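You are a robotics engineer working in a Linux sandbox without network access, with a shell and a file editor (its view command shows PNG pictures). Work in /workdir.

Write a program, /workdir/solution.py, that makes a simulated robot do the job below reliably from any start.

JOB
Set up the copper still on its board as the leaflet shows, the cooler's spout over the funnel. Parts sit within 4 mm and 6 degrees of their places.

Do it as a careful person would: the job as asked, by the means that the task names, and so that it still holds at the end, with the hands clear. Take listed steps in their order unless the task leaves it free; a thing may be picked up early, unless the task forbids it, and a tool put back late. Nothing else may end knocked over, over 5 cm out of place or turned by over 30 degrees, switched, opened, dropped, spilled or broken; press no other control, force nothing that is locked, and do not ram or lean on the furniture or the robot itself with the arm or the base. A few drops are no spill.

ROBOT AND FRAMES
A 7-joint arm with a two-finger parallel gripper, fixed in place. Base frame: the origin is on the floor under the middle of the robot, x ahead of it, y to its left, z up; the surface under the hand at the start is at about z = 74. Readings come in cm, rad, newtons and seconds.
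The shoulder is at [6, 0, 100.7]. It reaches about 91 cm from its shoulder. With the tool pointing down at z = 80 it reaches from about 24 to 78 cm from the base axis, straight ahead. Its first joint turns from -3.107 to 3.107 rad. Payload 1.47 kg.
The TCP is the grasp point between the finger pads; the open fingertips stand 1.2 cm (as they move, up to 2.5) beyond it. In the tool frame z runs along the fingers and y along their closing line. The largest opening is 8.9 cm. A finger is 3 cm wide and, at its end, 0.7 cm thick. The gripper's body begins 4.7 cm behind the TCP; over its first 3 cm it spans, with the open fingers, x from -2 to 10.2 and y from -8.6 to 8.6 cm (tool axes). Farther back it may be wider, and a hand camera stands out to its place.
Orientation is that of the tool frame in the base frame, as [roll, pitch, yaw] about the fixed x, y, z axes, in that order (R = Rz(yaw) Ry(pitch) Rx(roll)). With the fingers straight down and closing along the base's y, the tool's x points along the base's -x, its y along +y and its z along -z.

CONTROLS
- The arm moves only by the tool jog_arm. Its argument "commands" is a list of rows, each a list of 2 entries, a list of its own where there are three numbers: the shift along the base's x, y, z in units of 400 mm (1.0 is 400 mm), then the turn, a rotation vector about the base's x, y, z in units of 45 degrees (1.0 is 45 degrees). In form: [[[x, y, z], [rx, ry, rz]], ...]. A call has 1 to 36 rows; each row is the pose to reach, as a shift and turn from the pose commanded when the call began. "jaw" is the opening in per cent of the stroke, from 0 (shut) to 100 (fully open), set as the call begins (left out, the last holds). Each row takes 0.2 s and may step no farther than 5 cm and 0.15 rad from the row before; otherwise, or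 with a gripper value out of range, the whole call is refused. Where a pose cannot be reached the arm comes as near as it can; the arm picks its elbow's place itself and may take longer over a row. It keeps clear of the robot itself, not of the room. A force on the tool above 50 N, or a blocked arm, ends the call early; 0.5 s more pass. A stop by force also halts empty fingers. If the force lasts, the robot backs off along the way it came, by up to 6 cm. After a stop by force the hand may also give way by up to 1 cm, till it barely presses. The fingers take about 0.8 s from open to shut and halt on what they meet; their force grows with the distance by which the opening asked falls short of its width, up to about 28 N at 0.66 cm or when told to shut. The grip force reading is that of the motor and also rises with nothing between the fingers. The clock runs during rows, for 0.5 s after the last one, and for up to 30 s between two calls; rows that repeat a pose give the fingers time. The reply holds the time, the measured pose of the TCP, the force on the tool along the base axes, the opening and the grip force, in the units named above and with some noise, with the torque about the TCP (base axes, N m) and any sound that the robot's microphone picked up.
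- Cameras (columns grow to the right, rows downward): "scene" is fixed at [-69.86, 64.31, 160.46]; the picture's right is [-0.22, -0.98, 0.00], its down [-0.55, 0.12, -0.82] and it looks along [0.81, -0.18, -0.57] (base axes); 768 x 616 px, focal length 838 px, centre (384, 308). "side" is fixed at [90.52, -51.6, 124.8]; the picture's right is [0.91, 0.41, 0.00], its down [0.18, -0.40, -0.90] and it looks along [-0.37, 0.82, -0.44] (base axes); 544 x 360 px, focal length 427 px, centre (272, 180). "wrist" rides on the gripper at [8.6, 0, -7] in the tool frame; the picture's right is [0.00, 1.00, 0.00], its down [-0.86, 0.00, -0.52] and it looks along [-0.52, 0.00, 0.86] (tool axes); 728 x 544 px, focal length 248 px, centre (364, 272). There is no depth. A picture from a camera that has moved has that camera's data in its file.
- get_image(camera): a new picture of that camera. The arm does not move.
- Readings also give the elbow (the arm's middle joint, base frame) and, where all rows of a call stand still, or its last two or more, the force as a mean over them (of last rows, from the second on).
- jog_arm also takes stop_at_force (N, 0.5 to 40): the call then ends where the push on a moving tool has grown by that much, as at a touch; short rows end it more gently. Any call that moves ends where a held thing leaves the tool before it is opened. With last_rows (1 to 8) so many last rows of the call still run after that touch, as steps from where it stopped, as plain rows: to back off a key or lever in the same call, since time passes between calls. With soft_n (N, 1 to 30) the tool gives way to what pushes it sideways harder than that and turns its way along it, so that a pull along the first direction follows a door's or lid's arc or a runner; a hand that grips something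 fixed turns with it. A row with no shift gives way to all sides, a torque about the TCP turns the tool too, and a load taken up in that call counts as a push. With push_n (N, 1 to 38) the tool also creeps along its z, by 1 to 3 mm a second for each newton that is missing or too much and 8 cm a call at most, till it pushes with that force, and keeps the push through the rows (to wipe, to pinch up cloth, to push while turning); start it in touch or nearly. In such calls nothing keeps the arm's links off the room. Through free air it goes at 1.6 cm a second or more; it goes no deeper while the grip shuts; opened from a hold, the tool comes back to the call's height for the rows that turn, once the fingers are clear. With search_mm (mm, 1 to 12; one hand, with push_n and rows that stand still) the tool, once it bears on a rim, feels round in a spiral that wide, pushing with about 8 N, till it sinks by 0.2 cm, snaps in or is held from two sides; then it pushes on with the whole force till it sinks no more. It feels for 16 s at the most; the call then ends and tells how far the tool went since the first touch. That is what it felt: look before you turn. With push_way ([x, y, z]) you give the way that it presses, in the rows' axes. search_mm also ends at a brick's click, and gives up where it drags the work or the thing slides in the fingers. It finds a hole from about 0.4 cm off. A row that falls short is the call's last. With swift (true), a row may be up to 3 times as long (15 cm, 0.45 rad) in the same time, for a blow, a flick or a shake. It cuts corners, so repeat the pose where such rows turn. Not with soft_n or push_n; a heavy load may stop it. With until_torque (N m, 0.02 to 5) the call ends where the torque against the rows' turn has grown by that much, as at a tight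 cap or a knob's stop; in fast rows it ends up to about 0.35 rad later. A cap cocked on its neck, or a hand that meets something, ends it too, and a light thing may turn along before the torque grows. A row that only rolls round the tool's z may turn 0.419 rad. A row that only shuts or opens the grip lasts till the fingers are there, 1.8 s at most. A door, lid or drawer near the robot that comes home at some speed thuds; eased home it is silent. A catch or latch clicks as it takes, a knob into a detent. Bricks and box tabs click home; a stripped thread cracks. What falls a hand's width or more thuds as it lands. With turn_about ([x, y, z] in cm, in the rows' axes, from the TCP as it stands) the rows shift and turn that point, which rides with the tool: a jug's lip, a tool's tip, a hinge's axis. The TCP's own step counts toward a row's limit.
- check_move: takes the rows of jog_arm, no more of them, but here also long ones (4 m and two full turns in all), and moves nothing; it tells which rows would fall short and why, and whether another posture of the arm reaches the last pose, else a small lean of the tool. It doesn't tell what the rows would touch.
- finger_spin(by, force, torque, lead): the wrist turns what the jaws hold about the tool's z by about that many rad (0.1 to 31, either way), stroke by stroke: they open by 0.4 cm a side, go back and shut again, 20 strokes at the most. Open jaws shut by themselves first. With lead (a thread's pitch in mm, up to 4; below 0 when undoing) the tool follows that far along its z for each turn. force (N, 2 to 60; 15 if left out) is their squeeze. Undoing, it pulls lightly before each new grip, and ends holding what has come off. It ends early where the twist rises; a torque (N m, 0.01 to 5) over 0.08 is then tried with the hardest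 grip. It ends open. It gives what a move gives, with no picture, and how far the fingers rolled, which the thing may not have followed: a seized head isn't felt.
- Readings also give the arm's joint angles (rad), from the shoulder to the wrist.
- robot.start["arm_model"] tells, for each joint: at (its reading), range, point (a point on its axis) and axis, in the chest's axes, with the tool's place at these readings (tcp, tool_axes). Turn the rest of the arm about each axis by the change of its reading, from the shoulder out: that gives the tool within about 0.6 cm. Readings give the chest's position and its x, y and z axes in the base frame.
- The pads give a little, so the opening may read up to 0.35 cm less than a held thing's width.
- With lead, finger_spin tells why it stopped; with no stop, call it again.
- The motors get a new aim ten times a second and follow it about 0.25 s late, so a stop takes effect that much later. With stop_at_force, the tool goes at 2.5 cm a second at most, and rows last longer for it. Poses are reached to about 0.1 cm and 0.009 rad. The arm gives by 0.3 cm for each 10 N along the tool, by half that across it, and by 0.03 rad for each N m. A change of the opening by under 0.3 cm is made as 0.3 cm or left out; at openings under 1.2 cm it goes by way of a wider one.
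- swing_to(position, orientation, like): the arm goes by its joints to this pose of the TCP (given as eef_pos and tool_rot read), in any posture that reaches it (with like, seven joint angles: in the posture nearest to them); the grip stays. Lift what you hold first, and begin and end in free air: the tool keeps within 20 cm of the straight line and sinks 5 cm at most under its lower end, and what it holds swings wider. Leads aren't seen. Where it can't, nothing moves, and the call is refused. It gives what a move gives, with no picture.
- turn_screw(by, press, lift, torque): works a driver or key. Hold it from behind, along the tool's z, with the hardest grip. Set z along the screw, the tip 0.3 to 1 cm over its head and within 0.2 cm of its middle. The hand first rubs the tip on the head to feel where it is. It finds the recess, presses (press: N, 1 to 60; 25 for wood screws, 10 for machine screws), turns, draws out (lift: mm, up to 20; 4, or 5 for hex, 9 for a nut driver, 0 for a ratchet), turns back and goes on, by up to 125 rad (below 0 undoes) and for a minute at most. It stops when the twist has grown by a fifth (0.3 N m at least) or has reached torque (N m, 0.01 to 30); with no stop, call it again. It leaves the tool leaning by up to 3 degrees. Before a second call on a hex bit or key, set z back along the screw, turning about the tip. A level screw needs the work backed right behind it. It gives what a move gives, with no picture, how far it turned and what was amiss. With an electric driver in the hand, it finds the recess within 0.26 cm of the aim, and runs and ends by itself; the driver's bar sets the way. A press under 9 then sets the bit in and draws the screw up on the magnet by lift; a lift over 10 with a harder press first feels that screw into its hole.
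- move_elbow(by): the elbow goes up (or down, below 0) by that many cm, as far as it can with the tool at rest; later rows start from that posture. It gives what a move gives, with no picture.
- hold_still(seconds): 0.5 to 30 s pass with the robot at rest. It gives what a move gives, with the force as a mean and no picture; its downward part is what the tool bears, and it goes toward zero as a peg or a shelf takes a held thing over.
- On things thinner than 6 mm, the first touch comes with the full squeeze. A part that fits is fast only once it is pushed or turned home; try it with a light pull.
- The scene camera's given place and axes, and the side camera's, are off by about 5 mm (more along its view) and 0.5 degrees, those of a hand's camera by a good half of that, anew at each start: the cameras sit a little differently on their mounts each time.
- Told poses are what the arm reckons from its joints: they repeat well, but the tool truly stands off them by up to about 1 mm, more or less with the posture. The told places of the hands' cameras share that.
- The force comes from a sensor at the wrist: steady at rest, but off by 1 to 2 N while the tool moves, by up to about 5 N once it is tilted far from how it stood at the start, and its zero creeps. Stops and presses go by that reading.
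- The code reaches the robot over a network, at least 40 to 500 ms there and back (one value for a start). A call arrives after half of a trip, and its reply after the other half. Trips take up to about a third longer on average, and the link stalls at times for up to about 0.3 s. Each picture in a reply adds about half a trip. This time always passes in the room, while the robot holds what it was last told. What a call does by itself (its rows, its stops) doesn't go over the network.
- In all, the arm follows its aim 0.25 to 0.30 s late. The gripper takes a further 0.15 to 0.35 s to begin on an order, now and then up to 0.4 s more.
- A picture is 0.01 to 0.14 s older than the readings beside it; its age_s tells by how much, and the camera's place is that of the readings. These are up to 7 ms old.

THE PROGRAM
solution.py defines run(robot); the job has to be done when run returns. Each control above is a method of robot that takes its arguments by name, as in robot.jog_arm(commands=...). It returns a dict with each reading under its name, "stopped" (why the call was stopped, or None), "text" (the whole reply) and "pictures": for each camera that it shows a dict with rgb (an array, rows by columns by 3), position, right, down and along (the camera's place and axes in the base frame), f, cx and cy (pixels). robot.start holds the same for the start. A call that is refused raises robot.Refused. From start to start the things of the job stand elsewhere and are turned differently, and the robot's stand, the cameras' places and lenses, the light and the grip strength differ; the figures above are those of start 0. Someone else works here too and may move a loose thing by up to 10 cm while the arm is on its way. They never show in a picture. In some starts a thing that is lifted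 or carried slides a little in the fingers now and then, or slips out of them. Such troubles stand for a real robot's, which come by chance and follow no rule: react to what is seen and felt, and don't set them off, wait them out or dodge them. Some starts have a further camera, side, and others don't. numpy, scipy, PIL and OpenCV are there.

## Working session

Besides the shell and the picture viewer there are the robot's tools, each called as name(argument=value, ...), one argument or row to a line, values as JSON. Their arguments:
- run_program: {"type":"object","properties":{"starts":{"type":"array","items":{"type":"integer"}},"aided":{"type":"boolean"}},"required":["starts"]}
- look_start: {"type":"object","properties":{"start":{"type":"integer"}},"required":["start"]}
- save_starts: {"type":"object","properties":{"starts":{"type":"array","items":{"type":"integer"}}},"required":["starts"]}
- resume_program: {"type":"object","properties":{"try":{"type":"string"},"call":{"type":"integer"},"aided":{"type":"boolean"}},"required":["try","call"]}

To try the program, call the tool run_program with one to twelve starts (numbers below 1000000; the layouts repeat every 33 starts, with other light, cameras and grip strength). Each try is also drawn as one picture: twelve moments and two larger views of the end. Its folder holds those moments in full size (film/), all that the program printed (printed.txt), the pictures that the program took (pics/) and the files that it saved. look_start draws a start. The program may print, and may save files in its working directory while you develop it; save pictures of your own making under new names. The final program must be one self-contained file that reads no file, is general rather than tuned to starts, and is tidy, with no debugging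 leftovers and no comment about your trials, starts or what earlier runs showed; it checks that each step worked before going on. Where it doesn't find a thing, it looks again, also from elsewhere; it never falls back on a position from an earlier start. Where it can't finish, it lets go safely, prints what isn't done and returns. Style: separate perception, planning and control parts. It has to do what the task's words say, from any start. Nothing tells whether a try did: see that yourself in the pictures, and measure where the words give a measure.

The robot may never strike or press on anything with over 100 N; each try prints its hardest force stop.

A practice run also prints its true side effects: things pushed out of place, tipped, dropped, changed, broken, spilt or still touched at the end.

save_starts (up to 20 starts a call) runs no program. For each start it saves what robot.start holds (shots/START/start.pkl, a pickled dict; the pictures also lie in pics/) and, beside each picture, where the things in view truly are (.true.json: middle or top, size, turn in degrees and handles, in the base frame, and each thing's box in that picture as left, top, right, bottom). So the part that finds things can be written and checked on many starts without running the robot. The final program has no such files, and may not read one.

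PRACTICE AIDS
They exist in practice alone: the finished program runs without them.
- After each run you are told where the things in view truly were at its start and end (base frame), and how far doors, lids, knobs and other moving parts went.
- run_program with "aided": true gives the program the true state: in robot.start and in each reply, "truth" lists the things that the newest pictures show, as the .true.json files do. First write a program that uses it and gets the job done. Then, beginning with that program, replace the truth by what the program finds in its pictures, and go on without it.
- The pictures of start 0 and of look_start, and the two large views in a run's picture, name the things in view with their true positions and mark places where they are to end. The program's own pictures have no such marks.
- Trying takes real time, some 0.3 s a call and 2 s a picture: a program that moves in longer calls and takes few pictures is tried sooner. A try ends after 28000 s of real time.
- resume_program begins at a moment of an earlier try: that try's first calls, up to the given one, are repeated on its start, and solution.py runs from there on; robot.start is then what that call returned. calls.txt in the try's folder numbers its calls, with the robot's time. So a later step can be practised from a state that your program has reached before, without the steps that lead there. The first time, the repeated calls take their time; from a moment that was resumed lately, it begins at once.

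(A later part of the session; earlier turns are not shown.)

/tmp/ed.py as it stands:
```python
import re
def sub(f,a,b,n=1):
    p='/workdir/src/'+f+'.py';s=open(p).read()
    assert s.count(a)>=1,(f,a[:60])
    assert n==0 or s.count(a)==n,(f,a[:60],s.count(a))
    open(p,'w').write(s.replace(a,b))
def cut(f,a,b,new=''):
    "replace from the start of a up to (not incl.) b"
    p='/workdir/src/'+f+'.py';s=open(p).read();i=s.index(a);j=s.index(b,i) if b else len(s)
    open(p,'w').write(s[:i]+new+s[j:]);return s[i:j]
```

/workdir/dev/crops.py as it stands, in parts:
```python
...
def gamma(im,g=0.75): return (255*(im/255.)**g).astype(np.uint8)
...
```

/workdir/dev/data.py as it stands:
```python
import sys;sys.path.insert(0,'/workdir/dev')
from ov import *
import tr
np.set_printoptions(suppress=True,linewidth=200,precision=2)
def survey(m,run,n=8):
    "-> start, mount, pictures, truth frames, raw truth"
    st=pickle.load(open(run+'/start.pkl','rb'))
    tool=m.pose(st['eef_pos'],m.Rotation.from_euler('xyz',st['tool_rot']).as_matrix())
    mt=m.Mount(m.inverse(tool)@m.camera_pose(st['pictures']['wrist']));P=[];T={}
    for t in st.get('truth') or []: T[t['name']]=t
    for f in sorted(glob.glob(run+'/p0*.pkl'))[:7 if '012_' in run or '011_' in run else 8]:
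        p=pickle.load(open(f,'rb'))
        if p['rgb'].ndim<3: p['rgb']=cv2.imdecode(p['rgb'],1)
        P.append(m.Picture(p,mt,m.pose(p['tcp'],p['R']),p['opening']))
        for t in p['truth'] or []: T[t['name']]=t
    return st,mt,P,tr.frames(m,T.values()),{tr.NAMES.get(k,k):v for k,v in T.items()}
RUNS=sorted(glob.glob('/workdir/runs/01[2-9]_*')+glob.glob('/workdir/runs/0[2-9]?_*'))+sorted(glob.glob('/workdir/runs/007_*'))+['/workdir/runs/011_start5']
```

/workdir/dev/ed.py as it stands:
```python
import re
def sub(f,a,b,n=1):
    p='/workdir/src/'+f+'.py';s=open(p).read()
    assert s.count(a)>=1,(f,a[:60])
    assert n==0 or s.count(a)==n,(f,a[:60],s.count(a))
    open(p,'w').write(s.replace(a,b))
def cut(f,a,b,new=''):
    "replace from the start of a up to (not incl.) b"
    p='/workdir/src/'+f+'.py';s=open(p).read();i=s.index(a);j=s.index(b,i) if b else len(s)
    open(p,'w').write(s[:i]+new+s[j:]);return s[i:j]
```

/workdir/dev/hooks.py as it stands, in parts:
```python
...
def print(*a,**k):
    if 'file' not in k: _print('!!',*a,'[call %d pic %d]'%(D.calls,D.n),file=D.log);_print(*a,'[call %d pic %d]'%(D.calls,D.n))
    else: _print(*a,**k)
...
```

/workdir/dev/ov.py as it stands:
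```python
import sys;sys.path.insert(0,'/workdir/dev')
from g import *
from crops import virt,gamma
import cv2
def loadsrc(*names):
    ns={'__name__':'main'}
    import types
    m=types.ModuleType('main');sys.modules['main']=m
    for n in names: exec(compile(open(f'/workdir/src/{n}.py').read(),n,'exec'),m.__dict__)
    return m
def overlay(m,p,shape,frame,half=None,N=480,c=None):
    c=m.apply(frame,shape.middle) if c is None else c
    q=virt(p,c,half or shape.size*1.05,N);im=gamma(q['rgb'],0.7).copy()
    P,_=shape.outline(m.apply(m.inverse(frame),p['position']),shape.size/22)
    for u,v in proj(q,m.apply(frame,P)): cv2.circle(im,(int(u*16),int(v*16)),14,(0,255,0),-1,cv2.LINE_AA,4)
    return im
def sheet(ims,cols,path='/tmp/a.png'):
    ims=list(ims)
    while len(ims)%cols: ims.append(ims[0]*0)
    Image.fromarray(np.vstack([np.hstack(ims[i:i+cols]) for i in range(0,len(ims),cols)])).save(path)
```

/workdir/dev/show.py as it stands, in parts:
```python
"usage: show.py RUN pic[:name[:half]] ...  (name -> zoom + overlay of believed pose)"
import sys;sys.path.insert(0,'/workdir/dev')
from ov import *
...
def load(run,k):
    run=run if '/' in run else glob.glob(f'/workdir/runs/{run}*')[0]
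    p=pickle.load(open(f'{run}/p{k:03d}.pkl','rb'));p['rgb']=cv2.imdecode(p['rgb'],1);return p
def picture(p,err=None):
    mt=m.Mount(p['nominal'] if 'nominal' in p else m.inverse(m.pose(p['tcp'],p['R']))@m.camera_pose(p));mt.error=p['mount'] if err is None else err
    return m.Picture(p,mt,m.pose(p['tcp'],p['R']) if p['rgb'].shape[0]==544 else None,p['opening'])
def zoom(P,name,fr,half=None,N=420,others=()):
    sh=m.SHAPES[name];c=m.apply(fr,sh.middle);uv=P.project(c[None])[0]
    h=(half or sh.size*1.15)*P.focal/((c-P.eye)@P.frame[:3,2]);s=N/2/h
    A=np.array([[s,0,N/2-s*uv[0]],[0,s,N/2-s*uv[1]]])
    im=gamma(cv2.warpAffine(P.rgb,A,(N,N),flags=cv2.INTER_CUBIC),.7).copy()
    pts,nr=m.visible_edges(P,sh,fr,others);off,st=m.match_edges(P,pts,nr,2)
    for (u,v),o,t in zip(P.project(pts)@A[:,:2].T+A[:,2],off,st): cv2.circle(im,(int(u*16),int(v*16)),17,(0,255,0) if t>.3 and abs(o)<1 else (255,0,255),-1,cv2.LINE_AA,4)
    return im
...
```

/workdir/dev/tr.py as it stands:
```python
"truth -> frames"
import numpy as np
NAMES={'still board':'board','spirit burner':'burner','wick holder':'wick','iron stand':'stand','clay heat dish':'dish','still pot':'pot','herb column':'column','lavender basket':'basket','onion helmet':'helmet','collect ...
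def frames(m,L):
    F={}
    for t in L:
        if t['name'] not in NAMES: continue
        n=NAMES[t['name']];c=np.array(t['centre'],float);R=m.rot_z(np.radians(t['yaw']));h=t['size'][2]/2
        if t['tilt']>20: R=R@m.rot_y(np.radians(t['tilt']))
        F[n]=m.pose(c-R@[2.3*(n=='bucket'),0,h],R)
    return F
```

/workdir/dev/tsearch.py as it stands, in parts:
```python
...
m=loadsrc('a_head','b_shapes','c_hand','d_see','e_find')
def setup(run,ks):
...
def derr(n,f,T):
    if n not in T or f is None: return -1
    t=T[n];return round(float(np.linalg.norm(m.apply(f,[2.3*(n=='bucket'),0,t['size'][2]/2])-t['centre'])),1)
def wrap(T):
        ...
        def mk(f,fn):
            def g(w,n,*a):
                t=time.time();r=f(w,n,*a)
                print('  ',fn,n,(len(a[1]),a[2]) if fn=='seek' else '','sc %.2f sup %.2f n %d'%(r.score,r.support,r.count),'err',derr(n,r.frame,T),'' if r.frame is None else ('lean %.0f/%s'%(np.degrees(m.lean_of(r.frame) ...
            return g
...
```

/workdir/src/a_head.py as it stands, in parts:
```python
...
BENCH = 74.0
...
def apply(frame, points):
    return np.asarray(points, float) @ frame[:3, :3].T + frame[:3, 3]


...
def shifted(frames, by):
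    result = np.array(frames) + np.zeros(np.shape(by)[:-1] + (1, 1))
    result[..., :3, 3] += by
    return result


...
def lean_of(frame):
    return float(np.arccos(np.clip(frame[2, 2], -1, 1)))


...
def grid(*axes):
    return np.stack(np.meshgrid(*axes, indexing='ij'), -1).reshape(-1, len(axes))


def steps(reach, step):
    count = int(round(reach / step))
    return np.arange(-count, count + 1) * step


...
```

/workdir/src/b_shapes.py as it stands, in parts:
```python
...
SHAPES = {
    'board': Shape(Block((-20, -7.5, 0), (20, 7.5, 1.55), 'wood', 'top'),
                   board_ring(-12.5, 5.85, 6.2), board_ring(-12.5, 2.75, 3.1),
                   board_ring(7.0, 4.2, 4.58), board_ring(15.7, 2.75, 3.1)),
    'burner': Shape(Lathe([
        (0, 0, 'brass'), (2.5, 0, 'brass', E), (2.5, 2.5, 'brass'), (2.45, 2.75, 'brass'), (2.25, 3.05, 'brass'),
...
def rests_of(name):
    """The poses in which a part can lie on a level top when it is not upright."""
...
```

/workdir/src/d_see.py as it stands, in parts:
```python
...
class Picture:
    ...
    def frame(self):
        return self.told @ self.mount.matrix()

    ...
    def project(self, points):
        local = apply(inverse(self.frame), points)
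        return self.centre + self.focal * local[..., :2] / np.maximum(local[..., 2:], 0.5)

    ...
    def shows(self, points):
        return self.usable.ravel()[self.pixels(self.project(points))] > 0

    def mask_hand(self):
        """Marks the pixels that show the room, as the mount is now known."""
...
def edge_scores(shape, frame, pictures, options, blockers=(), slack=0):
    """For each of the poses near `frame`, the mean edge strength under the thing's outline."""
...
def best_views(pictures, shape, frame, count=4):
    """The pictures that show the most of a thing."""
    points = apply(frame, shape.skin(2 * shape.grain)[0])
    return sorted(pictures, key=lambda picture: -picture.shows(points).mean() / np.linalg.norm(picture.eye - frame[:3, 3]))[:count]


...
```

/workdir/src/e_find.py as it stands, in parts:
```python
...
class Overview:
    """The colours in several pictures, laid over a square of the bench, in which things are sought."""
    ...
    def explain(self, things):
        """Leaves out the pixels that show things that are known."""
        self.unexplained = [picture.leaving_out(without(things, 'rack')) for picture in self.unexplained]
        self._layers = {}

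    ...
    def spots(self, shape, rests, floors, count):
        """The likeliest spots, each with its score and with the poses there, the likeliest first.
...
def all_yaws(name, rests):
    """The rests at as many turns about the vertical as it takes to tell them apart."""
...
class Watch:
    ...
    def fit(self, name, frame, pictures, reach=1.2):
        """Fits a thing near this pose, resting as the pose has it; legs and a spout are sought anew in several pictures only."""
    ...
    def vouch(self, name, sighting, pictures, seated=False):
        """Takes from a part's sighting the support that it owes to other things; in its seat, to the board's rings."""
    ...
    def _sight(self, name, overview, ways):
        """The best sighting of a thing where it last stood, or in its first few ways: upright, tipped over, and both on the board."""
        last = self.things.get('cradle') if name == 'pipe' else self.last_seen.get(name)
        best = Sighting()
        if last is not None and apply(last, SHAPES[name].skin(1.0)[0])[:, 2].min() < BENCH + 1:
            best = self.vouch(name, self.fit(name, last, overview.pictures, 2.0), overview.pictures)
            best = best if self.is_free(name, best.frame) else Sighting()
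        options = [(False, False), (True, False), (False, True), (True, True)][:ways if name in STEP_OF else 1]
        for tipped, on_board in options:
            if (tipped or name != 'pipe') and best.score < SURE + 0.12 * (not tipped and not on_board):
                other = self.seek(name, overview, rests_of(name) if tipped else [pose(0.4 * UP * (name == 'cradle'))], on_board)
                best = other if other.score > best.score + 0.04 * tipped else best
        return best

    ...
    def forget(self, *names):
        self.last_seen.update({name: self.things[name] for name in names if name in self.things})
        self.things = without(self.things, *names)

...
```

View /tmp/a.png

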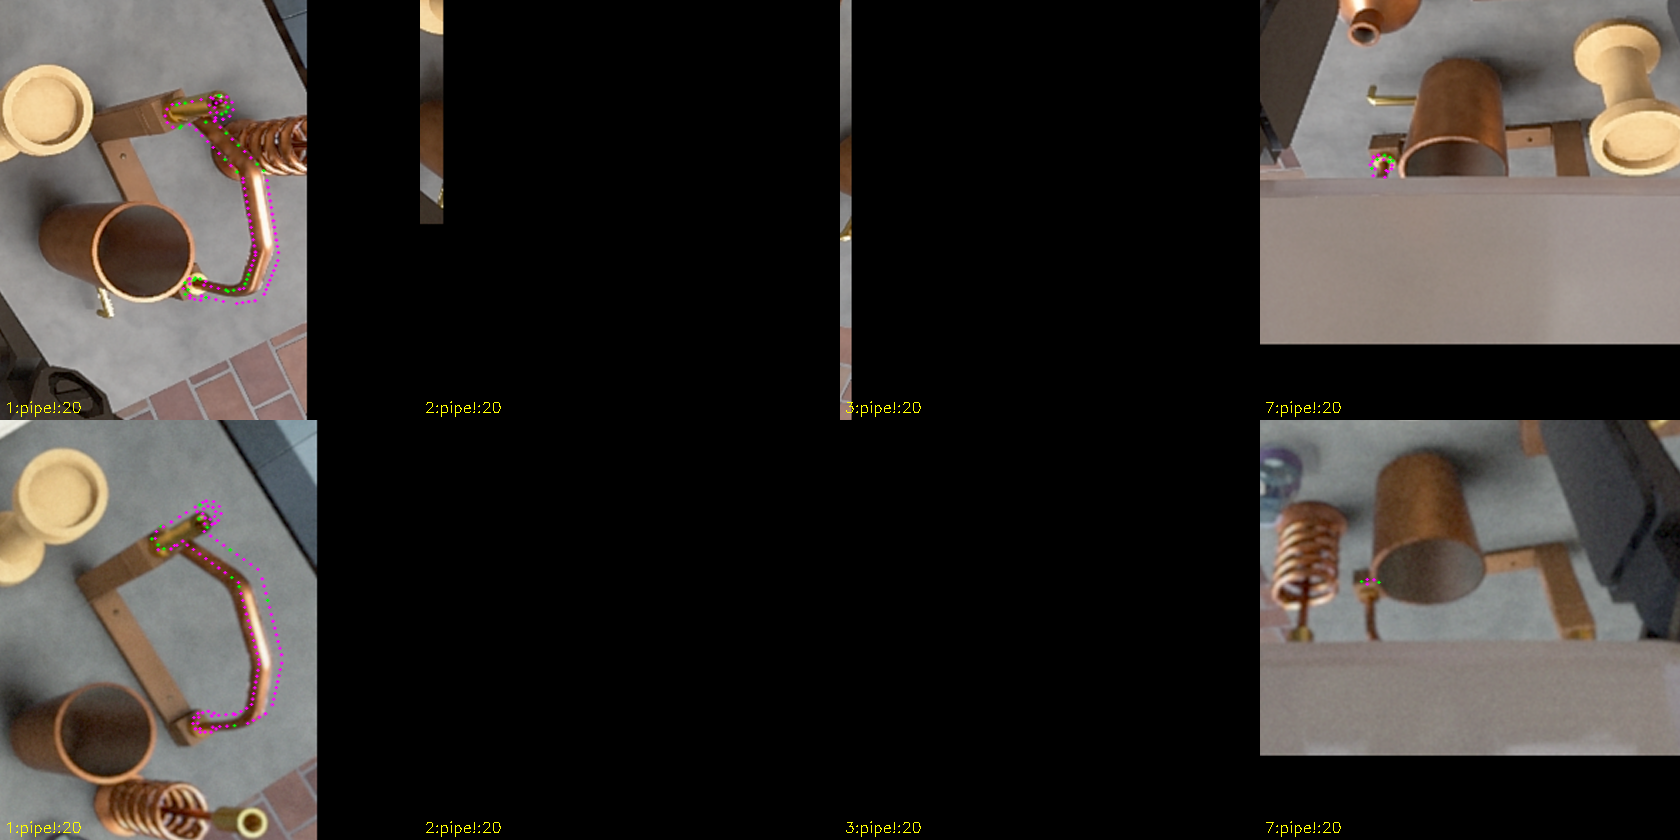

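```bash
cd /workdir; cat > /tmp/e1.py <<'E'
import sys;sys.path.insert(0,'/workdir/dev')
from ed import *
sub('e_find',"[:, 2].min() < BENCH + 1:\n            best = self.vouch","[:, 2].min() < BENCH + 2.5:\n            best = self.vouch")
E
python3 /tmp/e1.py; cd dev; cat > t3.py <<'E'
from tsearch import *
from show import picture,zoom
import sys
run='017_start1';ims=[]
for k in range(0,76):
    p=load(run,k);P=picture(p);c=np.array([[37.7,-15.8,75.1]])
    if P.shows(c)[0] and np.linalg.norm(P.eye-c)<36:
        uv=P.project(c)[0];h=4.5*P.focal/((c[0]-P.eye)@P.frame[:3,2]);N=280;s=N/2/h
        im=gamma(cv2.warpAffine(P.rgb,np.array([[s,0,N/2-s*uv[0]],[0,s,N/2-s*uv[1]]]),(N,N),flags=cv2.INTER_CUBIC),.7).copy()
        cv2.putText(im,'%d d%.0f'%(k,np.linalg.norm(P.eye-c)),(4,20),0,.6,(255,255,0));ims.append(im)
print(len(ims));sheet(ims[:18],6)
print([t for t in p['truth'] if 'wick' in t['name']],[np.degrees(m.lean_of(r)).round() for r in m.rests_of('wick')])
E
python3 t3.py
```

```text
23
[{'name': 'wick holder', 'centre': [37.7, -15.8, 75.1], 'size': [2.2, 2.2, 3.5], 'yaw': -50.0, 'tilt': 71, 'foot_top_z': [73.3, 77.0]}] [np.float64(72.0), np.float64(90.0), np.float64(122.0), np.float64(180.0)]
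```

View /tmp/a.png

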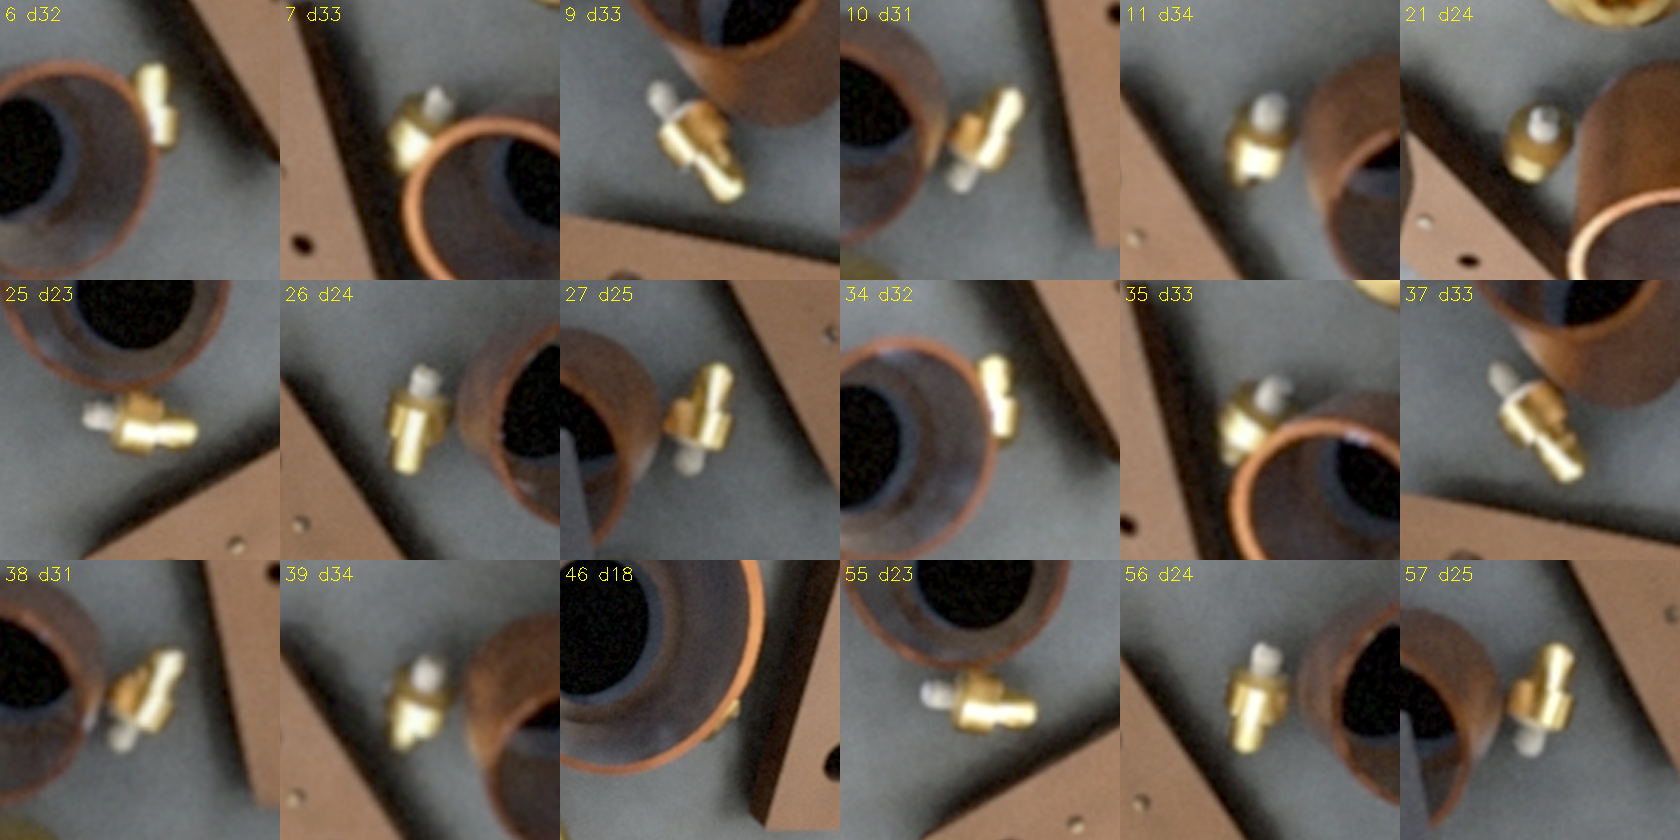

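```bash
cd /workdir/dev; cat > t3.py <<'E'
from tsearch import *
from show import picture,zoom
for ks in ([25,26,27],list(range(8)),list(range(18))):
    w,P,T=setup('017_start1',ks)
    if len(w.things)<5: w.things=dict(load('017_start1',8)['things']);w.mount.error=load('017_start1',8)['mount'];[p.mask_hand() for p in P];w.field=load('017_start1',8)['field']
    w.forget('wick','pipe');sh=m.SHAPES['wick'];c=np.array([37.7,-15.8,74])
    fr=[m.shifted(r,c-m.apply(r,sh.middle)*[1,1,0]) for r in m.all_yaws('wick',m.rests_of('wick'))]
    pics=m.best_views(P,sh,fr[0]);shifts=m.grid(*[m.steps(1.2,.3)]*2,[0]);t=time.time()
    e=[m.edge_scores(sh,f,pics,m.shifted(f,shifts),slack=1).max() for f in fr];print(time.time()-t);t=time.time()
    S=[w.fit('wick',f,P) for f in fr];print(time.time()-t)
    order=np.argsort([-s.score for s in S]);rank=np.argsort(np.argsort(-np.array(e)))
    for i in order[:5]: s=S[i];print(i,'rank',rank[i],'sc %.2f sup %.2f n %d'%(s.score,s.support,s.count),np.degrees(m.lean_of(s.frame)).round(),s.frame[:3,2],derr('wick',s.frame,T),'vouched %.2f'%w.vouch('wick',s,P).score)
    ov=m.Overview(P,c,10);ov.explain(w.things);fl=np.zeros(len(ov.places))
    for sc,f in ov.spots(sh,m.all_yaws('wick',m.rests_of('wick')),fl,3): print('   spot %.2f'%sc,m.apply(f[0],sh.middle),len(f))
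    if ks[0]==25: sheet([zoom(p,'wick',S[order[0]].frame,3.5) for p in P],3)
E
OMP_NUM_THREADS=1 python3 t3.py
```

```text
0.31987595558166504
9.811853647232056
5 rank 9 sc 0.43 sup 0.29 n 245 73.0 [0.76 0.58 0.3 ] 0.2 vouched 0.43
6 rank 6 sc 0.42 sup 0.28 n 241 75.0 [0.6  0.76 0.25] 0.1 vouched 0.42
24 rank 41 sc 0.41 sup 0.24 n 176 92.0 [-0.18  0.98 -0.04] 1.2 vouched 0.41
38 rank 2 sc 0.41 sup 0.29 n 211 120.0 [ 0.48  0.72 -0.5 ] 0.2 vouched 0.41
8 rank 31 sc 0.40 sup 0.23 n 179 74.0 [-0.27  0.92  0.28] 1.1 vouched 0.40
   spot 0.63 [ 33.7  -12.8   75.75] 49
   spot 0.55 [ 37.7  -15.8   75.21] 49
   spot 0.53 [ 34.2  -24.3   75.75] 49
0.38381433486938477
11.9433114528656
6 rank 4 sc 0.47 sup 0.35 n 168 74.0 [0.62 0.74 0.28] 0.0 vouched 0.47
44 rank 27 sc 0.39 sup 0.28 n 128 126.0 [-0.78 -0.22 -0.58] 0.5 vouched 0.39
39 rank 26 sc 0.39 sup 0.28 n 135 122.0 [ 0.26  0.81 -0.53] 0.3 vouched 0.39
43 rank 29 sc 0.38 sup 0.27 n 118 126.0 [-0.8   0.14 -0.59] 0.5 vouched 0.38
11 rank 0 sc 0.38 sup 0.37 n 158 74.0 [-0.93  0.25  0.27] 0.4 vouched 0.38
   spot 0.71 [ 33.7  -12.8   75.75] 49
   spot 0.65 [ 33.7  -24.8   75.75] 49
   spot 0.61 [ 33.7  -20.3   75.75] 49
0.5539946556091309
13.90797734260559
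6 rank 2 sc 0.45 sup 0.32 n 193 73.0 [0.64 0.71 0.29] 0.1 vouched 0.45
24 rank 29 sc 0.43 sup 0.30 n 145 88.0 [-0.16  0.99  0.04] 1.1 vouched 0.43
44 rank 21 sc 0.42 sup 0.32 n 154 120.0 [-0.86 -0.12 -0.5 ] 0.6 vouched 0.42
5 rank 14 sc 0.41 sup 0.29 n 197 71.0 [0.67 0.67 0.33] 0.0 vouched 0.41
40 rank 20 sc 0.40 sup 0.30 n 141 124.0 [-0.07  0.82 -0.56] 0.6 vouched 0.40
   spot 0.82 [ 33.7  -12.8   75.75] 49
   spot 0.74 [ 32.2  -16.8   75.75] 49
   spot 0.72 [ 33.7  -24.8   75.75] 49
```

View /tmp/a.png

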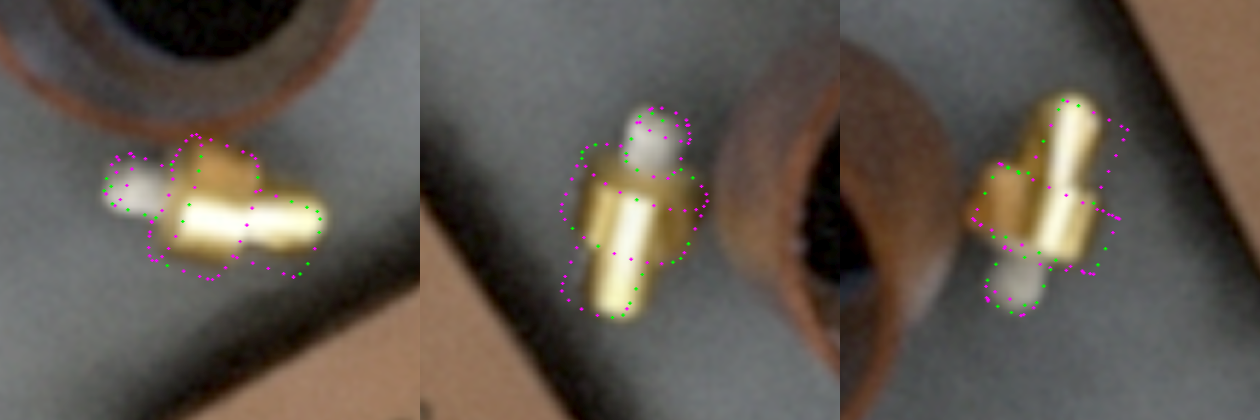

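```bash
cd /workdir; ls; wc -l src/*
```

```text
build.sh
dev
pics
runs
shots
solution.py
src
start0
   339 src/a_head.py
   238 src/b_shapes.py
   146 src/c_hand.py
   328 src/d_see.py
   334 src/e_find.py
   395 src/f_plan.py
   472 src/g_control.py
  2252 total
```

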